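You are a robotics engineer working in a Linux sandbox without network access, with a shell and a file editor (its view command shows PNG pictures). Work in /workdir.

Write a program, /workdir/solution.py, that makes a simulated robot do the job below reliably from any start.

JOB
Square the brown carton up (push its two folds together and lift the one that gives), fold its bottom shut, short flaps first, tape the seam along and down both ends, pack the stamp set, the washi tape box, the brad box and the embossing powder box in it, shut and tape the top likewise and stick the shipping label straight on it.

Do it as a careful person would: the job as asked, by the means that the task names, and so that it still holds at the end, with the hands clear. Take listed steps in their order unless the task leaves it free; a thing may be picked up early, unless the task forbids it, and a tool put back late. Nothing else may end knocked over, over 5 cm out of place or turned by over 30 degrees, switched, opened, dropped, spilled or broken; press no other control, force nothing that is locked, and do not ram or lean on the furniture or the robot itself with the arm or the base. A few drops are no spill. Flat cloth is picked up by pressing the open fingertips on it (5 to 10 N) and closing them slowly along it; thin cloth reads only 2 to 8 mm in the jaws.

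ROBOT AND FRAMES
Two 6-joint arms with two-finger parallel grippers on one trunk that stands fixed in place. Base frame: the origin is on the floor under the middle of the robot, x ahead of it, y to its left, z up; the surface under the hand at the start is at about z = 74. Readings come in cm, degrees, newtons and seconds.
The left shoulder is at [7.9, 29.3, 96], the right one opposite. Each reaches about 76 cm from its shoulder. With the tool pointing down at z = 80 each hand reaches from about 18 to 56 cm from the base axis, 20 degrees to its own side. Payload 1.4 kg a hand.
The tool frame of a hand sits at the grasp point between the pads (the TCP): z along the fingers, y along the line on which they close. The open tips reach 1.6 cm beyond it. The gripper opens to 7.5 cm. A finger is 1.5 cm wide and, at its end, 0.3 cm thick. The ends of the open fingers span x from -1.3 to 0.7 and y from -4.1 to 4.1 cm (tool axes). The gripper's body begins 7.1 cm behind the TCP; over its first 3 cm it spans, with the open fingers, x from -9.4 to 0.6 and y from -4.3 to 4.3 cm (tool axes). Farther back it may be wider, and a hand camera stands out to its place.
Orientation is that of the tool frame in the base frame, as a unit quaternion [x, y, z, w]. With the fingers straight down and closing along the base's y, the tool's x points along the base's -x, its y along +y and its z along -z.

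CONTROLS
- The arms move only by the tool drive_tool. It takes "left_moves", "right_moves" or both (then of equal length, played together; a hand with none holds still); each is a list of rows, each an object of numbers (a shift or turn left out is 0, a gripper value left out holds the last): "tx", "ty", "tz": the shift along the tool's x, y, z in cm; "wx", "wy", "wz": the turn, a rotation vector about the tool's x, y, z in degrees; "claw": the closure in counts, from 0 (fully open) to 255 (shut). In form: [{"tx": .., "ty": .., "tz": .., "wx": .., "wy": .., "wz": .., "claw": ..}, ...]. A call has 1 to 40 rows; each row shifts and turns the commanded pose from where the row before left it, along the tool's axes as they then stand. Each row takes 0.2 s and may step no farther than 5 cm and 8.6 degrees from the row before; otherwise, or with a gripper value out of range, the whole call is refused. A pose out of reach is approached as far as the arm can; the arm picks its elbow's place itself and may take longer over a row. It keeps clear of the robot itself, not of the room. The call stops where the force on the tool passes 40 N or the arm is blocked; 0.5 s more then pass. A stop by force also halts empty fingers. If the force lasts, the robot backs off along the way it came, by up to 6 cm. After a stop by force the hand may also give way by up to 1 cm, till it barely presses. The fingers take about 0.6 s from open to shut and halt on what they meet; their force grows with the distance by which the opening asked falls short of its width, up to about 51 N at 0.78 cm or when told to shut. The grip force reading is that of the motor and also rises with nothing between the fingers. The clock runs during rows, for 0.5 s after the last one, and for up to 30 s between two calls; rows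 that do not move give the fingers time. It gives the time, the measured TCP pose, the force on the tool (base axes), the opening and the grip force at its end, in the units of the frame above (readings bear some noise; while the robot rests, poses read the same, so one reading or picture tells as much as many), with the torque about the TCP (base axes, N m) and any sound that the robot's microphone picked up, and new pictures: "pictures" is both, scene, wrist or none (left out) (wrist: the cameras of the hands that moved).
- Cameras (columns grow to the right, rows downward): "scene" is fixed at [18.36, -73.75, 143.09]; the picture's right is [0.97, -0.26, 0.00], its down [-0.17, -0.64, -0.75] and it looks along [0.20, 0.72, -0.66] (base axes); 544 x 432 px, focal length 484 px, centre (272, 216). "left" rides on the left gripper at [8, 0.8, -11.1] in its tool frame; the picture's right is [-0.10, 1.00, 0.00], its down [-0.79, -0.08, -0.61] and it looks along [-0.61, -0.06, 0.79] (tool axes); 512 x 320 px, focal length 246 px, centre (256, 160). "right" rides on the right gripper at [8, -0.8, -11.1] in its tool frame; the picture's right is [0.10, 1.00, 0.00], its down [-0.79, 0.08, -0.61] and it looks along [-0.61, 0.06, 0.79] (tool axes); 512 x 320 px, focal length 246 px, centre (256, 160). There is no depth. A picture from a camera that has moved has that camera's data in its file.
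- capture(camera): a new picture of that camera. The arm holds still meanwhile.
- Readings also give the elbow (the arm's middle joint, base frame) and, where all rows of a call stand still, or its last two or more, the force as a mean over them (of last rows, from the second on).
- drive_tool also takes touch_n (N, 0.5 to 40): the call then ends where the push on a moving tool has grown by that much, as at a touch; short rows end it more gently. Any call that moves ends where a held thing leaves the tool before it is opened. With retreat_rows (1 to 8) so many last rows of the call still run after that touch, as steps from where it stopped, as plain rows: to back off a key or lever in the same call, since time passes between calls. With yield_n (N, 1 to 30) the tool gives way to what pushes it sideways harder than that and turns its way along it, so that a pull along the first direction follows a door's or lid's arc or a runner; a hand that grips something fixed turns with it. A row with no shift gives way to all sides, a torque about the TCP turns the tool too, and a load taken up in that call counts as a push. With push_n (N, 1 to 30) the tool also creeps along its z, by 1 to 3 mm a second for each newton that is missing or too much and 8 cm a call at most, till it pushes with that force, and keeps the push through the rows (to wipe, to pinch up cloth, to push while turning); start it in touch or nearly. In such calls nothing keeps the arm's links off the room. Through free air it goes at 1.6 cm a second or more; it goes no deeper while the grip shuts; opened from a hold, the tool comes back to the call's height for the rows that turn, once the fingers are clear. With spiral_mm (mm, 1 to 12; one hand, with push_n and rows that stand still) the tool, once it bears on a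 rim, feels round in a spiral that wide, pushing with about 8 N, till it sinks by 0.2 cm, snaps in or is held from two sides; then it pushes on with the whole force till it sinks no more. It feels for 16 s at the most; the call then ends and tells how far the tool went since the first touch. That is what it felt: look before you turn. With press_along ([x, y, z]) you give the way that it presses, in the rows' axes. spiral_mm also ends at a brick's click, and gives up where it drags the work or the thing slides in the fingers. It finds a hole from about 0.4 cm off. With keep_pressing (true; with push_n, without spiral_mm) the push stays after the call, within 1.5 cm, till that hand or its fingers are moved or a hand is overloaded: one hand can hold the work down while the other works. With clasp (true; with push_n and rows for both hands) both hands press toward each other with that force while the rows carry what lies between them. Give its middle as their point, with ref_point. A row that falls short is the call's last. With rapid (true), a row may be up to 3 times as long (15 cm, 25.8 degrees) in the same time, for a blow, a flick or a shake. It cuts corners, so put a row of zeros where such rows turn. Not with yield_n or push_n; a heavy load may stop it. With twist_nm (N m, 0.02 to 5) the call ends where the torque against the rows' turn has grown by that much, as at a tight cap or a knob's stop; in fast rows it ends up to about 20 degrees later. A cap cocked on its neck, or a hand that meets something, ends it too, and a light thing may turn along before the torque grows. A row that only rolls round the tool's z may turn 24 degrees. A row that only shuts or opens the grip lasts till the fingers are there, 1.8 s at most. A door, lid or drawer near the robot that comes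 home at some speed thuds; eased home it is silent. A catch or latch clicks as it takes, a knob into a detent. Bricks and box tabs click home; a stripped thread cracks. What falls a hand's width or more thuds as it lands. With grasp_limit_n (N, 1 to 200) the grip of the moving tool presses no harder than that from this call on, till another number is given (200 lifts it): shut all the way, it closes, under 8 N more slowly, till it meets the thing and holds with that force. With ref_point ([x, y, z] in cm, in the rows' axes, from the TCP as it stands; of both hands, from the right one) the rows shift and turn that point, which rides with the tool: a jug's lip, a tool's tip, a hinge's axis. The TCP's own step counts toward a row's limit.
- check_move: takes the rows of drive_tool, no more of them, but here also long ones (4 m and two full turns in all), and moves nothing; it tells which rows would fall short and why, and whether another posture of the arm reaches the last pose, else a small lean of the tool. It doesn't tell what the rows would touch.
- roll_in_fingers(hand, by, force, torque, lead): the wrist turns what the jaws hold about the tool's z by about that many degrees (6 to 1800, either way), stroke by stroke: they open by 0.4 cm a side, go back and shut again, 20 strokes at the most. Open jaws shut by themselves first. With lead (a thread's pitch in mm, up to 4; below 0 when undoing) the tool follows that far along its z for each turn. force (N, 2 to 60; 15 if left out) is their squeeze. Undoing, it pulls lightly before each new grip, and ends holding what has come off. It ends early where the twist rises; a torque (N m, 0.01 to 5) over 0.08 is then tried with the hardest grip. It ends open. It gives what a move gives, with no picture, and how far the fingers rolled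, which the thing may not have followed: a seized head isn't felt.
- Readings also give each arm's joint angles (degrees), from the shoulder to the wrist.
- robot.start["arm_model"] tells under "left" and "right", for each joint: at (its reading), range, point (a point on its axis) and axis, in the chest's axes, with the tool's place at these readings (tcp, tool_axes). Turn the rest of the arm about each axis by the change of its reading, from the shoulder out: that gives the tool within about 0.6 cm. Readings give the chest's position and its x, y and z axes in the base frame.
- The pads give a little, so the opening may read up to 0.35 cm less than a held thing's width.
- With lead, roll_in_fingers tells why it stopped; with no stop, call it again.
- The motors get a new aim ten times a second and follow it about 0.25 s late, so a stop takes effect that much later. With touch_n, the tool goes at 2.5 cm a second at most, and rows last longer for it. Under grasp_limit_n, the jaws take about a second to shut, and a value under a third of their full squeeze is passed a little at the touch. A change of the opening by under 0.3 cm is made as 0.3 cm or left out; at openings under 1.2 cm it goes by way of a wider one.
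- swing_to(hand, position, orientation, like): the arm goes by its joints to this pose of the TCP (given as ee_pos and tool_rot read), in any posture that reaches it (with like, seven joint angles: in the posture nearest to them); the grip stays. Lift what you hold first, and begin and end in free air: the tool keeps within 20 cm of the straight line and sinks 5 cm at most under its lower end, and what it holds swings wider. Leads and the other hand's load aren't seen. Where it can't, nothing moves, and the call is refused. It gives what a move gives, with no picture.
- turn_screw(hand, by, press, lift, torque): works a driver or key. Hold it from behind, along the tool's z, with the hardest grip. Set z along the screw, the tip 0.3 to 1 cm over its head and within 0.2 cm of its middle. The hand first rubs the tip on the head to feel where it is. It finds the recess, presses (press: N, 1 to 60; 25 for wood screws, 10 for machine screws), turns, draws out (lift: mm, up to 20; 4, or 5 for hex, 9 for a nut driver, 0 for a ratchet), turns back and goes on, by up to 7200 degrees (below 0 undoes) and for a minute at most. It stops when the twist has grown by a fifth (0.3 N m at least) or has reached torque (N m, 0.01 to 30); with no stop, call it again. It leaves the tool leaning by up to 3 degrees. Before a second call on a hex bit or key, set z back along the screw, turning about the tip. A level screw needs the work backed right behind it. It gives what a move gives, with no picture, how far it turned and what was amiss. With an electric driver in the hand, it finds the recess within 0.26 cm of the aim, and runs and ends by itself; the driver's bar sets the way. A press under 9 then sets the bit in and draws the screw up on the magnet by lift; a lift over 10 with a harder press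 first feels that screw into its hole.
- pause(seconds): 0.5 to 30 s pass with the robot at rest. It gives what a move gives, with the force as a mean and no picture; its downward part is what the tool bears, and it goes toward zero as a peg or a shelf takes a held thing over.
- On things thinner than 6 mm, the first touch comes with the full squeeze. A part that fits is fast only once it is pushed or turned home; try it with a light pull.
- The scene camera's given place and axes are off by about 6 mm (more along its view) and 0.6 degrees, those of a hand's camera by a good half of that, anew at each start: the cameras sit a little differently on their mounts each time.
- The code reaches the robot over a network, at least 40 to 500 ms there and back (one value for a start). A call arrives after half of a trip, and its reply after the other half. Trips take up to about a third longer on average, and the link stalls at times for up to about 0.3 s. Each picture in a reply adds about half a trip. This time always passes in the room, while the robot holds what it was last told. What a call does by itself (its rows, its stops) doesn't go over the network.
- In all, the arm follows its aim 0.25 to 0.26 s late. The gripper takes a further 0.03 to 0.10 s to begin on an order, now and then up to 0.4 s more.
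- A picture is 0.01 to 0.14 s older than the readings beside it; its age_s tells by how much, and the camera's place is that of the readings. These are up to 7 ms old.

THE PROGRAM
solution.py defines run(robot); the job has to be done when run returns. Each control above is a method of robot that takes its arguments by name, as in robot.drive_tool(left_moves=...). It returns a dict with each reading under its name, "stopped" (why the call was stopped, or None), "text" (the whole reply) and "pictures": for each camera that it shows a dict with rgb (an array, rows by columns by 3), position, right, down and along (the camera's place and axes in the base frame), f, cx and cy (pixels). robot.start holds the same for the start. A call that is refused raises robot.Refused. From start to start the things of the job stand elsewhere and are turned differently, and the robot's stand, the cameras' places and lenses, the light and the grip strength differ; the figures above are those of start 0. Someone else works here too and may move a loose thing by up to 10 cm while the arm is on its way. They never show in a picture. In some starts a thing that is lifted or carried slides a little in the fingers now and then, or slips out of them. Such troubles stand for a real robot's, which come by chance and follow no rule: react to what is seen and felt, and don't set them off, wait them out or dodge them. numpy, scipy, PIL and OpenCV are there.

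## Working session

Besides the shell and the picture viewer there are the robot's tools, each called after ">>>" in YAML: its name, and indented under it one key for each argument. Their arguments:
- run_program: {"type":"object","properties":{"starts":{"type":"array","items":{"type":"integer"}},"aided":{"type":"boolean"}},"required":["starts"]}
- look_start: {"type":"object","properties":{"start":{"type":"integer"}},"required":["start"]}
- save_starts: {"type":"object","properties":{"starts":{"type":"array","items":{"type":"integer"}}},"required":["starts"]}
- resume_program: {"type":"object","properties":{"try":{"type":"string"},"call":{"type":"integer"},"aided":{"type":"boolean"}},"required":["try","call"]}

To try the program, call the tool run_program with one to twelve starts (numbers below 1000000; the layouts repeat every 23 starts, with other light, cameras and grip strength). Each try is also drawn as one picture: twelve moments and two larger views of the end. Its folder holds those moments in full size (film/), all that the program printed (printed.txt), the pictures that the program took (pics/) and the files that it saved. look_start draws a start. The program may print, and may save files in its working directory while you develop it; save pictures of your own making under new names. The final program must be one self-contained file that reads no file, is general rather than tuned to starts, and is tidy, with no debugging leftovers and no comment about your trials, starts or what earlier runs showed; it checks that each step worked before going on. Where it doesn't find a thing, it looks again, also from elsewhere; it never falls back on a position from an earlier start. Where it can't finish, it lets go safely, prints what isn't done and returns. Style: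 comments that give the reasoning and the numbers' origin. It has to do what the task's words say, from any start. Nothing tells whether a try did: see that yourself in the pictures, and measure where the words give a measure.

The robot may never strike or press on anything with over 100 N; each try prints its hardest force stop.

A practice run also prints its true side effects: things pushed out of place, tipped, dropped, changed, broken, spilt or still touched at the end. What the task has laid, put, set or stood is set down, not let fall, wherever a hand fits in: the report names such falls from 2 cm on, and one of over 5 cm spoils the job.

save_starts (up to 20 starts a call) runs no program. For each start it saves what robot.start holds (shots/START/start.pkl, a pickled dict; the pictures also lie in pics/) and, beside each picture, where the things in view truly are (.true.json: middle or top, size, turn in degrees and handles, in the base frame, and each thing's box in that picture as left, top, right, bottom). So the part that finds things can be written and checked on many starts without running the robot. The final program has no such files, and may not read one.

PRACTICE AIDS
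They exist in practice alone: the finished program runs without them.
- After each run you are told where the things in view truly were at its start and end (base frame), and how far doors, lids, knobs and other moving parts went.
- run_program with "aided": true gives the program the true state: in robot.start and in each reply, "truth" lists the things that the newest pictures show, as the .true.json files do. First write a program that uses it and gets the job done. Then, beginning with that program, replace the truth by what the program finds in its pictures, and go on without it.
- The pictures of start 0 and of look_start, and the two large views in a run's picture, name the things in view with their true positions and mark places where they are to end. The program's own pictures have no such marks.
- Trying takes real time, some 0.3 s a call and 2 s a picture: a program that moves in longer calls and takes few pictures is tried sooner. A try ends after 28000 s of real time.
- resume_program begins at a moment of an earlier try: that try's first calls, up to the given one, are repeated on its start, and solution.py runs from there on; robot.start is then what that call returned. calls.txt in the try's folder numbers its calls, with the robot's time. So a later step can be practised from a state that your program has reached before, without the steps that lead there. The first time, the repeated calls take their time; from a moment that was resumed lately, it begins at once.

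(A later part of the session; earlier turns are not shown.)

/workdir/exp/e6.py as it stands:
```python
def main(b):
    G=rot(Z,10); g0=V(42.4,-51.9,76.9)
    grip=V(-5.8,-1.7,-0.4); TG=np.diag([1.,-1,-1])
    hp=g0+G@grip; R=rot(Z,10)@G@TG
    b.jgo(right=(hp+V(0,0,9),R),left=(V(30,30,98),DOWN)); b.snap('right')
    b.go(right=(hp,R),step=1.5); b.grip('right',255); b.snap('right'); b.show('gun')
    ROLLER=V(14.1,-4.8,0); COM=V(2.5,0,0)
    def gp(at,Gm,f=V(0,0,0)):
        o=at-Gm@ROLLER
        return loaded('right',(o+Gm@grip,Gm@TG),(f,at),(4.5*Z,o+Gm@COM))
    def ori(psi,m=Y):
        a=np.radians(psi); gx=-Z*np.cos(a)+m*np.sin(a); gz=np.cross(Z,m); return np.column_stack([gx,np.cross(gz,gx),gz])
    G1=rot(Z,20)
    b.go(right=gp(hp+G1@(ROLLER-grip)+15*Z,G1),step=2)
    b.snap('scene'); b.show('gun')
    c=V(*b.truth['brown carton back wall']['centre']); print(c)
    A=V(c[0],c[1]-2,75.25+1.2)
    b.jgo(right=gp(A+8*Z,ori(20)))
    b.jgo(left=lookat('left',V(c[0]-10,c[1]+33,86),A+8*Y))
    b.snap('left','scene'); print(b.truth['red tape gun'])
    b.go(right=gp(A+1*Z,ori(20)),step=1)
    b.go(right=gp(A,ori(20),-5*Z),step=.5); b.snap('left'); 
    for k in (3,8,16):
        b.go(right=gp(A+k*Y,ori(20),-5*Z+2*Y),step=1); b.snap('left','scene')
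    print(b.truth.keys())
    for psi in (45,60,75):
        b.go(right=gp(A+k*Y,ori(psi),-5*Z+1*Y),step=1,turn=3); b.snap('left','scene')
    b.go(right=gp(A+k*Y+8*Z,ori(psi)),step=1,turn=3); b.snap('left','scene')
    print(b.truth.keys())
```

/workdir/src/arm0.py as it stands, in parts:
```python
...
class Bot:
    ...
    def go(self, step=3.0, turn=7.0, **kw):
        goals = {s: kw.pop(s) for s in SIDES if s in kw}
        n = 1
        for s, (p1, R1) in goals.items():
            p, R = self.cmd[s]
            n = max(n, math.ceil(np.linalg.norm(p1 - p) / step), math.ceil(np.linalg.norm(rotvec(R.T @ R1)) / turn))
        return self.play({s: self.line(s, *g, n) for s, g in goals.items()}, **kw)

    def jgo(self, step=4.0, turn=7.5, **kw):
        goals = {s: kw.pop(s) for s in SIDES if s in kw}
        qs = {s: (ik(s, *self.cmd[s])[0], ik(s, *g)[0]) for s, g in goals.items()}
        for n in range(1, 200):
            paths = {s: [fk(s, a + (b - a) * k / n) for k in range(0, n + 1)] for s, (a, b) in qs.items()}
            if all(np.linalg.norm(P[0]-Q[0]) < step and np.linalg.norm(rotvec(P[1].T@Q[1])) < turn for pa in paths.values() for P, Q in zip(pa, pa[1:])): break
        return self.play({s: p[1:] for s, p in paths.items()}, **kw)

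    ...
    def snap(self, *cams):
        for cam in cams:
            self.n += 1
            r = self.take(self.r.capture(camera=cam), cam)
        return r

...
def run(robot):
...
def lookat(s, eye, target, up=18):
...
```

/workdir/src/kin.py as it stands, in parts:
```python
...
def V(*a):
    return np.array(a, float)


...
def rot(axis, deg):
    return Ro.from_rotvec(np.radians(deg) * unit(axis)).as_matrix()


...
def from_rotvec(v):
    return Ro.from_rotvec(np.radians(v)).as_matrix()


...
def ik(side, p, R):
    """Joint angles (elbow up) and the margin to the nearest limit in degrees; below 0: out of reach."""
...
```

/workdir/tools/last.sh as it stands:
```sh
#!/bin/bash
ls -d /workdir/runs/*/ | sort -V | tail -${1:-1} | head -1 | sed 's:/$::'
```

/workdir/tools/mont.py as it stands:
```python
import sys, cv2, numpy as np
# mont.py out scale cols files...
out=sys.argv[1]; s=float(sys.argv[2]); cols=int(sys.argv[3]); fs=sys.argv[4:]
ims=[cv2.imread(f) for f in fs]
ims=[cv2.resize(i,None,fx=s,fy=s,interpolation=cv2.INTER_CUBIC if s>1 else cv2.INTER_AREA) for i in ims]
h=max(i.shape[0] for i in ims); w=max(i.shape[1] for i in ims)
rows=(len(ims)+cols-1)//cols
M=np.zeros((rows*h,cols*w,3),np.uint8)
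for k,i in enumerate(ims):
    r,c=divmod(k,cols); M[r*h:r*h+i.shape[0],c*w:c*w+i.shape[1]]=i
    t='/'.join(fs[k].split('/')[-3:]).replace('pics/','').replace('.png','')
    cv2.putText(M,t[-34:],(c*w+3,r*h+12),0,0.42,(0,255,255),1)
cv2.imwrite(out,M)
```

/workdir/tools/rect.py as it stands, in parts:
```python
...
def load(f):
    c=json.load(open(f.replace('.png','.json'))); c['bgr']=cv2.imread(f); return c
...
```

```bash
cd /workdir; R=$(tools/last.sh); head -12 $R/printed.txt | cut -c1-150 | grep -v dict_keys; ls $R/pics | grep png | tr '\n' ' '
```

```text
#1 l t 5.0 cmd [30. 30. 98.] err [-0.07  0.21 -0.52] [0.2 0.9 0. ] F [-1.2, 1.4, -1.4] w 7.51 q [  0   3 102  75  90   0]
#1 r t 5.0 cmd [ 37.  -54.6  85.5] err [0.07 0.04 0.71] [-0.6 -0.5  0.9] F [-0.2, 0.9, 1.6] w 7.51 q [-44  27  99  54  90 115]
#3 r t 7.0 cmd [ 37.  -54.6  76.5] err [ 0.25 -0.26  0.63] [-0.6 -0.5  0.8] F [-0.6, -0.2, 1.7] w 7.51 q [-44  37 106  36  90 115]
#4 r t 8.2 cmd [ 37.  -54.6  76.5] err [ 0.49 -0.63  0.64] [-1.3 -1.   0.2] F [-1.5, -0.4, 1.2] w 2.19 q [-44  37 106  36  90 116]
   truth red tape gun [41.8, -50.9, 76.9] y21.0 t0
#6 r t 10.7 cmd [ 38.3 -54.6  93.1] err [-1.26 -0.18 -2.35] [ 0.2  5.2 -0.2] F [2.1, -0.6, -5.6] w 2.19 q [-44  25  90  65  90 116]
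   truth red tape gun [41.3, -50.6, 90.2] y21.0 t3
[ 39.1 -30.7  75.1]
#8 r t 16.3 cmd [ 39.9 -42.7 105.1] err [-0.24 -0.04 -3.04] [ 4.4  5.6 -0.8] F [1.4, -1.7, -4.8] w 2.19 q [-39 -17 157 -50  51  20]
#9 l t 19.6 cmd [ 34.2 -10.4  85.4] err [ 0.33 -0.22  0.62] [-0.5 -0.5  0.7] F [0.4, -1.4, 0.4] w 7.51 q [ 49  27 113 -11  72  -1]
{'name': 'red tape gun', 'centre': [40.0, -42.3, 95.8], 'size': [30.7, 12.5, 5.8], 'yaw': 91.0, 'tilt': 90, 'foot_top_z': [79.3, 112.4], 'handles': [[
#12 r t 22.3 cmd [ 40.  -42.8  97.7] err [-0.42  0.13 -2.27] [ 3.8  4.8 -0.5] F [-0.3, -0.5, -2.3] w 2.19 q [-40   4 165 -79  51  20]
000_left.png 000_right.png 000_scene.png 003_right.png 006_right.png 009_scene.png 013_left.png 014_scene.png 017_left.png 020_left.png 021_scene.png 023_left.png 024_scene.png 026_scene.png 027_left.png 028_right.png 
```

```bash
cd /workdir; P=runs/012_start12/pics; python3 tools/mont.py v/a.png 1.15 3 $P/013_left.png $P/020_left.png $P/023_left.png $P/027_left.png $P/024_scene.png $P/028_right.png
```

```text
(no output)
```

View /workdir/v/a.png

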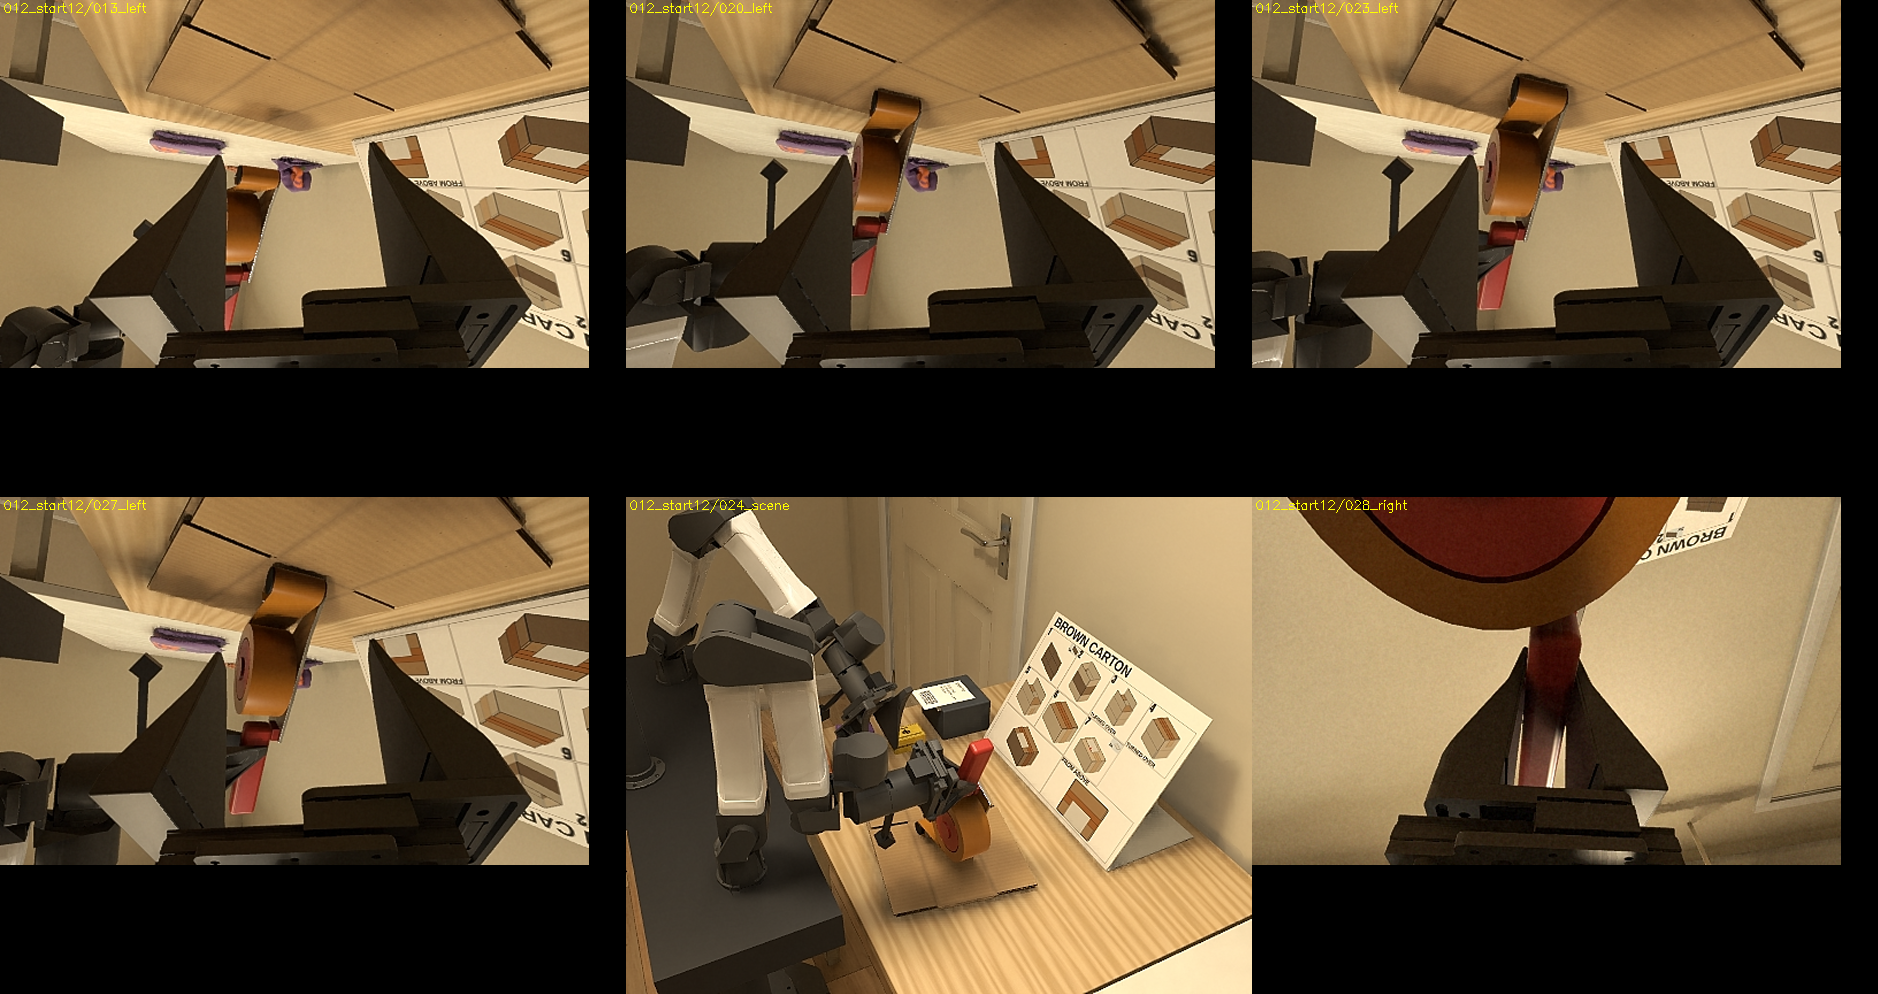

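```bash
cd /workdir; python3 - <<'E'
s=open('exp/e6.py').read()
i=s.index("    A=V(c[0]")
s=s[:i]+'''    A=V(46,-36,75.25+1.2)
    b.jgo(right=gp(A+8*Z,ori(20)))
    b.jgo(left=lookat('left',V(40,0,90),A+8*Y))
    for psi,F in ((45,8),(0,10),(-30,10)):
        b.go(right=gp(A+4*Z,ori(psi)),step=2,quiet=True)
        b.go(right=gp(A+0.5*Z,ori(psi)),step=1)
        b.go(right=gp(A,ori(psi),-F*Z),step=.5); b.snap('left'); 
        b.go(right=gp(A+8*Y,ori(psi),-F*Z+3*Y),step=1); b.snap('left')
        b.go(right=gp(A+8*Y+3*Z,ori(psi)),step=1); b.snap('left')
    b.snap('scene')
    print(list(b.truth.keys()))
'''
open('exp/e6.py','w').write(s)
E
cat src/kin.py src/arm0.py exp/e6.py > solution.py
```

```text
(no output)
```

>>> run_program:
  starts: [12]
  aided: true

```text
start 12: the program ran to its end; ended at 28 s after 17 calls; force stops 0; side effects: tape gun is still touched; picture: runs/013_start12/film.png
truly, at the start (base frame, cm): stamp set middle [26.4, 1.6, 75.5], turned 79.0 degrees; brown carton inside top [37.5, -16.2, 81.3], turned -100.0 degrees; washi tape box middle [36.7, 8.0, 75.9], turned -7.0 degrees; brad box middle [33.9, -0.9, 75.2], turned 102.0 degrees; embossing powder box middle [45.9, 2.7, 75.7], turned -2.0 degrees; shipping label middle [56.2, 6.6, 81.5], turned -93.0 degrees; brown carton left bottom flap middle [34.4, -12.5, 74.8], turned to 0.0 degrees (shut 90.0, open 0.0); brown carton front bottom flap middle [33.4, -15.4, 74.2], turned to 0.0 degrees (shut 90.0, open 0.0); brown carton back bottom flap middle [30.9, -29.2, 75.1], turned to 0.0 degrees (shut 90.0, open 0.0); brown carton left wall middle [42.2, -14.0, 74.8], turned to 2.0 degrees (shut 90.0, open 0.0); brown carton right bottom flap middle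 [30.7, -32.2, 74.4], turned to -0.0 degrees (shut 90.0, open 0.0); brown carton back wall middle [39.1, -30.7, 75.1], turned to 178.0 degrees (shut 90.0, open 0.0); brown carton right wall middle [38.6, -33.7, 74.4], turned to 2.0 degrees (shut 90.0, open 0.0); brown carton left top flap middle [50.1, -15.4, 74.8], turned to 0.0 degrees (shut 90.0, open 0.0); brown carton front top flap middle [49.9, -18.5, 74.2], turned to 0.0 degrees (shut 90.0, open 0.0); brown carton back top flap middle [47.4, -32.2, 75.1], turned to 0.0 degrees (shut 90.0, open 0.0)
truly, at the end (base frame, cm): stamp set middle [26.4, 1.6, 75.5], turned 79.0 degrees; brown carton inside top [37.5, -16.4, 81.7], turned -100.0 degrees; brad box middle [33.9, -0.9, 75.2], turned 102.0 degrees; shipping label middle [56.2, 6.6, 81.5], turned -93.0 degrees; red tape gun middle [46.8, -47.0, 82.9], turned 91.0 degrees; brown carton left wall middle [42.2, -14.0, 75.3], turned to 2.0 degrees (shut 90.0, open 0.0); brown carton left top flap middle [50.1, -15.5, 75.3], turned to 0.0 degrees (shut 90.0, open 0.0); brown carton front top flap middle [49.9, -18.5, 74.5], turned to -0.0 degrees (shut 90.0, open 0.0); brown carton left bottom flap middle [34.3, -12.5, 75.3], turned to 0.0 degrees (shut 90.0, open 0.0); brown carton front bottom flap middle [33.4, -15.4, 74.5], turned to -0.0 degrees (shut 90.0, open 0.0); brown carton back top flap middle [47.4, -32.2, 74.9], turned to 0.5 degrees (shut 90.0, open 0.0); brown carton back wall middle [39.1, -30.7, 74.9], turned to 178.0 degrees (shut 90.0, open 0.0); brown carton back bottom flap middle [30.9, -29.2, 74.9], turned to 0.0 degrees (shut 90.0, open 0.0); label feeder middle [58.8, 6.5, 77.7], turned -93.0 degrees; carton leaflet middle [71.0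, -23.3, 87.3], turned -90.0 degrees; folded purple t-shirt middle [34.1, -81.4, 75.0], turned -91.0 degrees
truly, parts that move: brown carton left bottom flap turns from 90 (shut) to 0 (open) degrees: 0 at the start, 0 to 0 on the way, 0 at the end; brown carton front bottom flap turns from 90 (shut) to 0 (open) degrees: 0 at the start, 0 to 0 on the way, -0 at the end; brown carton back bottom flap turns from 90 (shut) to 0 (open) degrees: 0 at the start, 0 to 0 on the way, 0 at the end; brown carton left wall turns from 90 (shut) to 0 (open) degrees: 2 at the start, 2 to 2 on the way, 2 at the end; brown carton right bottom flap turns from 90 (shut) to 0 (open) degrees: -0 at the start, -0 to -0 on the way, -0 at the end; brown carton back wall turns from 90 (shut) to 0 (open) degrees: 178 at the start, 178 to 178 on the way, 178 at the end; brown carton right wall turns from 90 (shut) to 0 (open) degrees: 2 at the start, 2 to 2 on the way, 2 at the end; brown carton left top flap turns from 90 (shut) to 0 (open) degrees: 0 at the start, 0 to 0 on the way, 0 at the end
90 116]
   truth red tape gun [41.3, -50.6, 90.3] y22.0 t2
[ 39.1 -30.7  75.1]
#8 r t 16.8 cmd [ 46.8 -45.9 105.6] err [-0.17 -0.08 -3.68] [ 4.3  6.3 -0.7] F [1.2, -0.9, -3.7] w 2.19 q [-36   2 142 -53  55  20]
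#9 l t 20.0 cmd [ 44.5 -12.7  87.4] err [-0.04  0.15  0.29] [0.5 0.1 0.4] F [-4.7, 3.3, 0.3] w 7.51 q [38 55 57 34 55  0]
!! margin right -0.6126602798407248 [-46.87  39.96 133.45 -88.61  43.13  47.01]
#11 r t 23.6 cmd [ 46.8 -52.6  91.1] err [-0.4   0.37 -2.1 ] [ 2.2  4.2 -0.3] F [-1.2, 1.1, -1.9] w 2.19 q [-47  40 134 -84  43  45]
!! margin right -0.4693781681421427 [-46.87  42.85 133.93 -87.6   43.13  38.12]
#12 r t 25.6 cmd [ 46.4 -52.7  88. ] err [-0.12  0.47  0.18] [5.8 1.1 0.1] F [-0.3, 0.5, 3.4] w 2.19 q [-47  42 134 -85  43  43]
!! margin right -6.580908029384929 [-35.31  40.01 147.5  -94.58  51.05  40.7 ]
   >> ['right hand out of reach, approached as far as the arm can: row 5 (row 5: joint 4 at its end (1 is at the shoulder); short by 1.2 cm and 1.0 degrees)']
ABORT
```

```bash
cd /workdir; R=$(tools/last.sh); tail -n +8 $R/printed.txt | cut -c1-350 | grep -v dict_keys; python3 tools/mont.py v/a.png 1.1 3 $(ls $R/pics/*_left.png | tail -n +2)
```

```text
[ 39.1 -30.7  75.1]
#8 r t 16.8 cmd [ 46.8 -45.9 105.6] err [-0.17 -0.08 -3.68] [ 4.3  6.3 -0.7] F [1.2, -0.9, -3.7] w 2.19 q [-36   2 142 -53  55  20]
#9 l t 20.0 cmd [ 44.5 -12.7  87.4] err [-0.04  0.15  0.29] [0.5 0.1 0.4] F [-4.7, 3.3, 0.3] w 7.51 q [38 55 57 34 55  0]
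!! margin right -0.6126602798407248 [-46.87  39.96 133.45 -88.61  43.13  47.01]
#11 r t 23.6 cmd [ 46.8 -52.6  91.1] err [-0.4   0.37 -2.1 ] [ 2.2  4.2 -0.3] F [-1.2, 1.1, -1.9] w 2.19 q [-47  40 134 -84  43  45]
!! margin right -0.4693781681421427 [-46.87  42.85 133.93 -87.6   43.13  38.12]
#12 r t 25.6 cmd [ 46.4 -52.7  88. ] err [-0.12  0.47  0.18] [5.8 1.1 0.1] F [-0.3, 0.5, 3.4] w 2.19 q [-47  42 134 -85  43  43]
!! margin right -6.580908029384929 [-35.31  40.01 147.5  -94.58  51.05  40.7 ]
   >> ['right hand out of reach, approached as far as the arm can: row 5 (row 5: joint 4 at its end (1 is at the shoulder); short by 1.2 cm and 1.0 degrees)']
ABORT
                                                                                                                                                                                                                                                                                                                                                              
```

View /workdir/v/a.png

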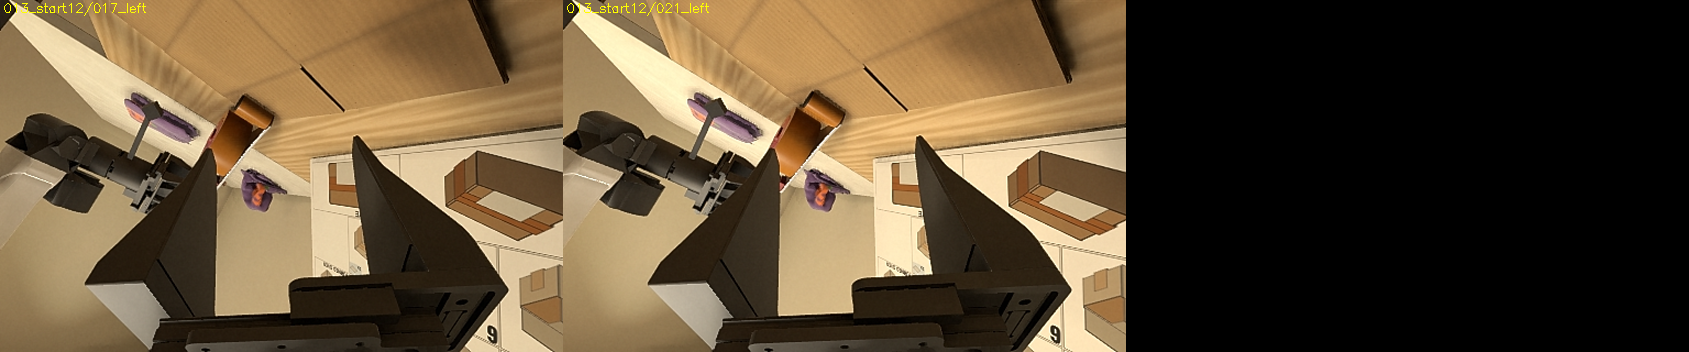

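```bash
cd /workdir; cat > tools/dry.py <<'E'
# dry run of solution.py with perfect following; prints IK margins
import sys,pickle,json,os
sys.path.insert(0,'/workdir'); os.makedirs('/tmp/dry',exist_ok=True); os.chdir('/tmp/dry')
import solution as S, numpy as np
n=sys.argv[1]
class Fake:
    class Refused(Exception): pass
    def __init__(s):
        s.start=pickle.load(open(f'/workdir/shots/{n}/start.pkl','rb'))
        T={}
        for c in ('scene','left','right'):
            for t in json.load(open(f'/workdir/shots/{n}/pics/000_{c}.true.json'))['things']: T[t['name']]=t
        s.start['truth']=list(T.values()); s.d=dict(s.start); s.d['text']=''; s.d.pop('pictures')
    def drive_tool(s,**k):
        for h in S.SIDES:
            p=np.array(s.d[h+'_ee_pos']); R=S.Ro.from_quat(s.d[h+'_tool_rot']).as_matrix()
            for r in k.get(h+'_moves',[]):
                p=p+R@[r.get(a,0) for a in('tx','ty','tz')]; R=R@S.from_rotvec([r.get(a,0) for a in('wx','wy','wz')])
            s.d[h+'_ee_pos']=list(p); s.d[h+'_tool_rot']=list(S.Ro.from_matrix(R).as_quat()); s.d[h+'_joint angles']=list(np.insert(S.ik(h,p,R)[0],2,0))
        return dict(s.d)
    def capture(s,**k): return dict(s.d)
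    pause=capture
S.run(Fake())
E
python3 - <<'E'
s=open('exp/e6.py').read()
s=s.replace("TG=np.diag([1.,-1,-1])","TG=rot(Y,-20)@np.diag([1.,-1,-1])")
s=s.replace("A=V(46,-36,75.25+1.2)","A=V(44,-24,75.25+1.2)").replace("V(40,0,90)","V(42,8,92)").replace("rot(Z,10)@G@TG","rot(Z,8)@G@TG").replace("rot(Z,20)","rot(Z,18)")
open('exp/e6.py','w').write(s)
E
cat src/kin.py src/arm0.py exp/e6.py > solution.py; python3 tools/dry.py 12 | grep -E '^(#|!)' | sed 's/err.*w / /'
```

```text
#1 l t 0.0 cmd [30. 30. 98.]  7.51 q [  0   3 102  75  90   0]
#1 r t 0.0 cmd [ 37.  -54.6  85.5]  7.51 q [-52  24 111  38  71 111]
#3 r t 0.0 cmd [ 37.  -54.6  76.5]  7.51 q [-52  37 117  20  71 111]
#4 r t 0.0 cmd [ 37.  -54.6  76.5]  7.51 q [-52  37 117  20  71 111]
#6 r t 0.0 cmd [ 38.4 -54.7  93.6]  7.51 q [-52  17 103  49  67 111]
#8 r t 0.0 cmd [ 45.5 -33.8 105.6]  7.51 q [-16 -18 136 -15  67  14]
#9 l t 0.0 cmd [45.  -4.6 87.6]  7.51 q [ 31  56  51  55  52 -17]
#11 r t 0.0 cmd [ 45.  -40.3  90.8]  7.51 q [-35  19 145 -58  41  33]
#12 r t 0.0 cmd [ 44.6 -41.4  87.6]  7.51 q [-35  22 146 -57  45  24]
#14 r t 0.0 cmd [ 43.4 -31.4  86.6]  7.51 q [-20  19 156 -64  55  33]
#16 r t 0.0 cmd [ 45.3 -32.2  93.9]  7.51 q [-21   8 153 -60  55  39]
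#19 r t 0.0 cmd [ 45.9 -27.  100.6]  7.51 q [  7 -15 146 -28  97   2]
#20 r t 0.0 cmd [ 41.9 -27.7  91.9]  7.51 q [  7 -12 150 -18  97   0]
#22 r t 0.0 cmd [ 42.4 -18.1  92.8]  7.51 q [ 25  -7 145 -19 109  11]
#24 r t 0.0 cmd [ 45.6 -18.8 102.9]  7.51 q [ 24 -13 137 -20 113   8]
#27 r t 0.0 cmd [ 45.1 -16.8  98.1]  7.51 q [ 37   2 136 -29 136 -16]
#28 r t 0.0 cmd [ 43.4 -16.6  92.6]  7.51 q [ 37   5 139 -24 132 -11]
#30 r t 0.0 cmd [44.2 -5.7 93.8]  7.51 q [ 48  15 124 -20 137   0]
#32 r t 0.0 cmd [ 44.8  -8.9 100.4]  7.51 q [ 47   9 119 -13 146  -9]
```

```bash
cd /workdir && cat src/kin.py && cat src/arm0.py && cat exp/e6.py && ls tools runs
```

```text
import math
import numpy as np
import cv2
from scipy.spatial.transform import Rotation as Ro
from scipy.optimize import least_squares

X, Y, Z = np.eye(3)
SIDES = ("left", "right")


def V(*a):
    return np.array(a, float)


def unit(v):
    v = np.asarray(v, float)
    return v / np.linalg.norm(v)


def rot(axis, deg):
    return Ro.from_rotvec(np.radians(deg) * unit(axis)).as_matrix()


def rotvec(R):
    return np.degrees(Ro.from_matrix(R).as_rotvec())


def from_rotvec(v):
    return Ro.from_rotvec(np.radians(v)).as_matrix()


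def frame(z, x=None, y=None):
    """Tool axes with the fingers along z and x (or y) as near as can be to the given one."""
    z = unit(z)
    if x is None:
        x = np.cross(y, z)
    x = unit(x - np.dot(x, z) * z)
    return np.column_stack([x, np.cross(z, x), z])


def _Ry(a):
    c, s = math.cos(a), math.sin(a)
    return np.array([[c, 0, s], [0, 1, 0], [-s, 0, c]])


def _Rx(a):
    c, s = math.cos(a), math.sin(a)
    return np.array([[1, 0, 0], [0, c, -s], [0, s, c]])


def _Rz(a):
    c, s = math.cos(a), math.sin(a)
    return np.array([[c, -s, 0], [s, c, 0], [0, 0, 1]])


DOWN = np.diag([-1.0, 1.0, -1.0])
Q_LO = V(-148, -88, 2, -88, 2, -118)
Q_HI = V(173, 118, 175, 88, 178, 118)
UPPER, FORE, FORE_UP, WRIST, HAND, TIP_OFF = 26.4, 24.5, 6.0, 7.4, 16.63, 4.4


def chain(side, q):
    """Points and axes of the six joints and the tool pose."""
    s = 1.0 if side == "left" else -1.0
    a = np.radians(q)
    o = V(6, 30 * s, 96)
    R1 = _Rz(-s * a[0])
    p2 = o + R1 @ V(2, 0, 0)
    R2 = R1 @ _Ry(a[1])
    p3 = p2 + R2 @ V(0, 0, UPPER)
    R3 = R2 @ _Ry(a[2] - math.pi / 2)
    p4 = p3 + R3 @ V(FORE, 0, FORE_UP)
    R4 = R3 @ _Ry(a[3] - math.pi / 2)
    p5 = p4 + R4 @ V(0, 0, -WRIST)
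    R5 = R4 @ _Rx(s * (a[4] - math.pi / 2))
    R6 = R5 @ _Rz(s * a[5])
    p = p5 + R6 @ V(-TIP_OFF, 0, -HAND)
    pts = np.array([o, p2, p3, p4, p5, p5])
    axes = np.array([-s * Z, R1[:, 1], R1[:, 1], R1[:, 1], s * R4[:, 0], s * R5[:, 2]])
    return pts, axes, p, R6 @ DOWN


def fk(side, q):
    return chain(side, q)[2:]


def ik(side, p, R):
    """Joint angles (elbow up) and the margin to the nearest limit in degrees; below 0: out of reach."""
    s = 1.0 if side == "left" else -1.0
    w = p - HAND * R[:, 2] - TIP_OFF * R[:, 0] - V(6, 30 * s, 96)
    yaw = math.atan2(w[1], w[0])
    M = _Rz(-yaw) @ R @ DOWN
    phi = math.asin(max(-1.0, min(1.0, -M[1, 2])))
    th = math.atan2(M[0, 2], M[2, 2])
    roll = math.atan2(M[1, 0], M[1, 1])
    r = math.hypot(w[0], w[1]) - 2 + WRIST * math.sin(th)
    h = w[2] + WRIST * math.cos(th)
    fore = math.hypot(FORE, FORE_UP)
    d = math.hypot(r, h)
    c = (d * d - UPPER ** 2 - fore ** 2) / (2 * UPPER * fore)
    bend = math.acos(max(-1.0, min(1.0, c)))
    q2 = math.atan2(r, h) - math.atan2(fore * math.sin(bend), UPPER + fore * math.cos(bend))
    q3 = bend + math.atan2(FORE_UP, FORE)
    q4 = (th - q2 - q3 + 2 * math.pi) % (2 * math.pi) - math.pi
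    q4 = (th + math.pi - q2 - q3 + math.pi) % (2 * math.pi) - math.pi
    q = np.degrees([-s * yaw, q2, q3, q4, s * phi + math.pi / 2, s * roll])
    margin = min((q - Q_LO).min(), (Q_HI - q).min(), 8.0 * (UPPER + fore - 0.3 - d))
    return q, margin


STIFF = V(80, 80, 80, 10, 10, 10)  # N m per radian


def loaded(side, pose, *pushes):
    """The command that holds the tool at the pose while it exerts these (force, point) pairs."""
    q = ik(side, *pose)[0]
    pts, axes, _, _ = chain(side, q)
    tau = sum(np.cross(axes, (at - pts) / 100) @ f for f, at in pushes)
    return fk(side, q + np.degrees(tau / STIFF))
import pickle, time
np.set_printoptions(precision=2, suppress=True, linewidth=200)

class Abort(Exception): pass

class Bot:
    def __init__(self, robot):
        self.r = robot
        self.last = robot.start
        self.truth = {}
        self.log = []
        self.cmd = {s: self.pose(s) for s in SIDES}
        self.n = 0
        self.take(robot.start, 'start')

    def take(self, r, tag=''):
        if 'left_ee_pos' in r: self.last = r
        tr = r.get('truth') or []
        if isinstance(tr, dict): tr = tr.get('things', [])
        for t in tr: self.truth[t['name']] = t
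        self.log.append(dict(tag=tag, n=self.n, cmd=dict(self.cmd), r={k: v for k, v in r.items() if k != 'text'}, last={k: v for k, v in self.last.items() if k not in ('pictures','text','truth')}))
        return r

    def save(self):
        pickle.dump(self.log, open('log.pkl', 'wb'))

    def pose(self, s):
        return V(*self.last[s + "_ee_pos"]), Ro.from_quat(self.last[s + "_tool_rot"]).as_matrix()

    def q(self, s):
        return np.array(self.last[s + "_joint angles"])[[0, 1, 3, 4, 5, 6]]

    def rows(self, s, path):
        p, R = self.cmd[s]
        out = []
        for p1, R1 in path:
            t = R.T @ (p1 - p); w = rotvec(R.T @ R1)
            out.append(dict(zip(("tx", "ty", "tz", "wx", "wy", "wz"), map(float, [*t, *w]))))
            p, R = p1, R1
        return out

    def line(self, s, p1, R1, n):
        p, R = self.cmd[s]
        w = rotvec(R.T @ R1)
        return [(p + (p1 - p) * k / n, R @ from_rotvec(w * k / n)) for k in range(1, n + 1)]

    def extra(self):
        return [l for l in self.last['text'].split('\n') if not l.startswith(('left_','right_','chest','time_s','right joints','left joints','pictures'))]

    def play(self, paths, claw=None, quiet=False, **kw):
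        for s, path in paths.items():
            m = min(ik(s, *P)[1] for P in path)
            if m < 1: print('!! margin', s, m, ik(s,*path[-1])[0])
        moves = {s: self.rows(s, path) for s, path in paths.items()}
        n = len(next(iter(moves.values())))
        if claw is not None:
            for s in moves: moves[s][0]["claw"] = claw[s] if isinstance(claw, dict) else claw
        for k in range(0, n, 40):
            self.n += 1
            self.take(self.r.drive_tool(**{s + "_moves": m[k:k + 40] for s, m in moves.items()}, **kw))
            ex = self.extra()
            ex = [e for e in ex if not e.startswith('stops so far')]
            if ex: print('   >>', ex)
            bad = self.last["stopped"] or 'short' in ' '.join(ex)
            if bad:
                if 'touch_n' not in kw: raise Abort()
                break
        for s, path in paths.items():
            g = path[-1]
            self.cmd[s] = g if not bad else self.pose(s)
            p, R = self.pose(s)
            if not quiet: print('#%d'%self.n, s[0], 't', self.last['time_s'], 'cmd', np.round(g[0], 1), 'err', np.round(p - g[0], 2), np.round(rotvec(R @ g[1].T), 1), 'F', self.last[s + "_contact_force"], 'w', self.last[s + '_grip_width'], 'q', np.round(self.q(s)).astype(int))
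        return self.last

    def go(self, step=3.0, turn=7.0, **kw):
        goals = {s: kw.pop(s) for s in SIDES if s in kw}
        n = 1
        for s, (p1, R1) in goals.items():
            p, R = self.cmd[s]
            n = max(n, math.ceil(np.linalg.norm(p1 - p) / step), math.ceil(np.linalg.norm(rotvec(R.T @ R1)) / turn))
        return self.play({s: self.line(s, *g, n) for s, g in goals.items()}, **kw)

    def jgo(self, step=4.0, turn=7.5, **kw):
        goals = {s: kw.pop(s) for s in SIDES if s in kw}
        qs = {s: (ik(s, *self.cmd[s])[0], ik(s, *g)[0]) for s, g in goals.items()}
        for n in range(1, 200):
            paths = {s: [fk(s, a + (b - a) * k / n) for k in range(0, n + 1)] for s, (a, b) in qs.items()}
            if all(np.linalg.norm(P[0]-Q[0]) < step and np.linalg.norm(rotvec(P[1].T@Q[1])) < turn for pa in paths.values() for P, Q in zip(pa, pa[1:])): break
        return self.play({s: p[1:] for s, p in paths.items()}, **kw)

    def grip(self, s, claw, **kw):
        return self.play({s: [self.cmd[s]]}, claw=claw, **kw)

    def snap(self, *cams):
        for cam in cams:
            self.n += 1
            r = self.take(self.r.capture(camera=cam), cam)
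        return r

    def show(self, key='carton'):
        print('   truth', '; '.join(f"{n.replace('brown carton','')} {t['now']}" if 'now' in t else f"{n} {t.get('centre', t.get('top'))} y{t.get('yaw')} t{t.get('tilt')}" for n, t in self.truth.items() if key in n))

def run(robot):
    b = Bot(robot)
    try:
        main(b)
    except Abort:
        print('ABORT'); b.snap('scene','left','right')
    finally:
        print(' '*1500)
        b.save()

CAM_AT = {"left": V(8, 0.8, -11.1), "right": V(8, -0.8, -11.1)}
CAM_AX = {"left": np.column_stack([unit([-0.10, 1.00, 0.00]), unit([-0.79, -0.08, -0.61]), unit([-0.61, -0.06, 0.79])]),
          "right": np.column_stack([unit([0.10, 1.00, 0.00]), unit([-0.79, 0.08, -0.61]), unit([-0.61, 0.06, 0.79])])}

def lookat(s, eye, target, up=18):
    ray = CAM_AX[s] @ V(0, -math.sin(math.radians(up)), math.cos(math.radians(up)))
    A = frame(ray, x=X); best = None
    B = frame(target - eye, x=unit([1, .01, .02]))
    for a in range(0, 360, 10):
        R = B @ rot(Z, a) @ A.T; p = eye - R @ CAM_AT[s]
        q, m = ik(s, p, R); sc = min(m, 15) - abs(q[5]) / 30
        if best is None or sc > best[0]: best = (sc, p, R)
    return best[1:]

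def main(b):
    G=rot(Z,10); g0=V(42.4,-51.9,76.9)
    grip=V(-5.8,-1.7,-0.4); TG=rot(Y,-20)@np.diag([1.,-1,-1])
    hp=g0+G@grip; R=rot(Z,8)@G@TG
    b.jgo(right=(hp+V(0,0,9),R),left=(V(30,30,98),DOWN)); b.snap('right')
    b.go(right=(hp,R),step=1.5); b.grip('right',255); b.snap('right'); b.show('gun')
    ROLLER=V(14.1,-4.8,0); COM=V(2.5,0,0)
    def gp(at,Gm,f=V(0,0,0)):
        o=at-Gm@ROLLER
        return loaded('right',(o+Gm@grip,Gm@TG),(f,at),(4.5*Z,o+Gm@COM))
    def ori(psi,m=Y):
        a=np.radians(psi); gx=-Z*np.cos(a)+m*np.sin(a); gz=np.cross(Z,m); return np.column_stack([gx,np.cross(gz,gx),gz])
    G1=rot(Z,18)
    b.go(right=gp(hp+G1@(ROLLER-grip)+15*Z,G1),step=2)
    b.snap('scene'); b.show('gun')
    c=V(*b.truth['brown carton back wall']['centre']); print(c)
    A=V(44,-24,75.25+1.2)
    b.jgo(right=gp(A+8*Z,ori(20)))
    b.jgo(left=lookat('left',V(42,8,92),A+8*Y))
    for psi,F in ((45,8),(0,10),(-30,10)):
        b.go(right=gp(A+4*Z,ori(psi)),step=2,quiet=True)
        b.go(right=gp(A+0.5*Z,ori(psi)),step=1)
        b.go(right=gp(A,ori(psi),-F*Z),step=.5); b.snap('left'); 
        b.go(right=gp(A+8*Y,ori(psi),-F*Z+3*Y),step=1); b.snap('left')
        b.go(right=gp(A+8*Y+3*Z,ori(psi)),step=1); b.snap('left')
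    b.snap('scene')
    print(list(b.truth.keys()))
runs:
003_start2
004_start2
005_start1
006_start21
007_start13
008_start16
009_start16
010_start21
011_start12
012_start12
013_start12

tools:
dry.py
last.sh
mont.py
rect.py
stiff.py
```

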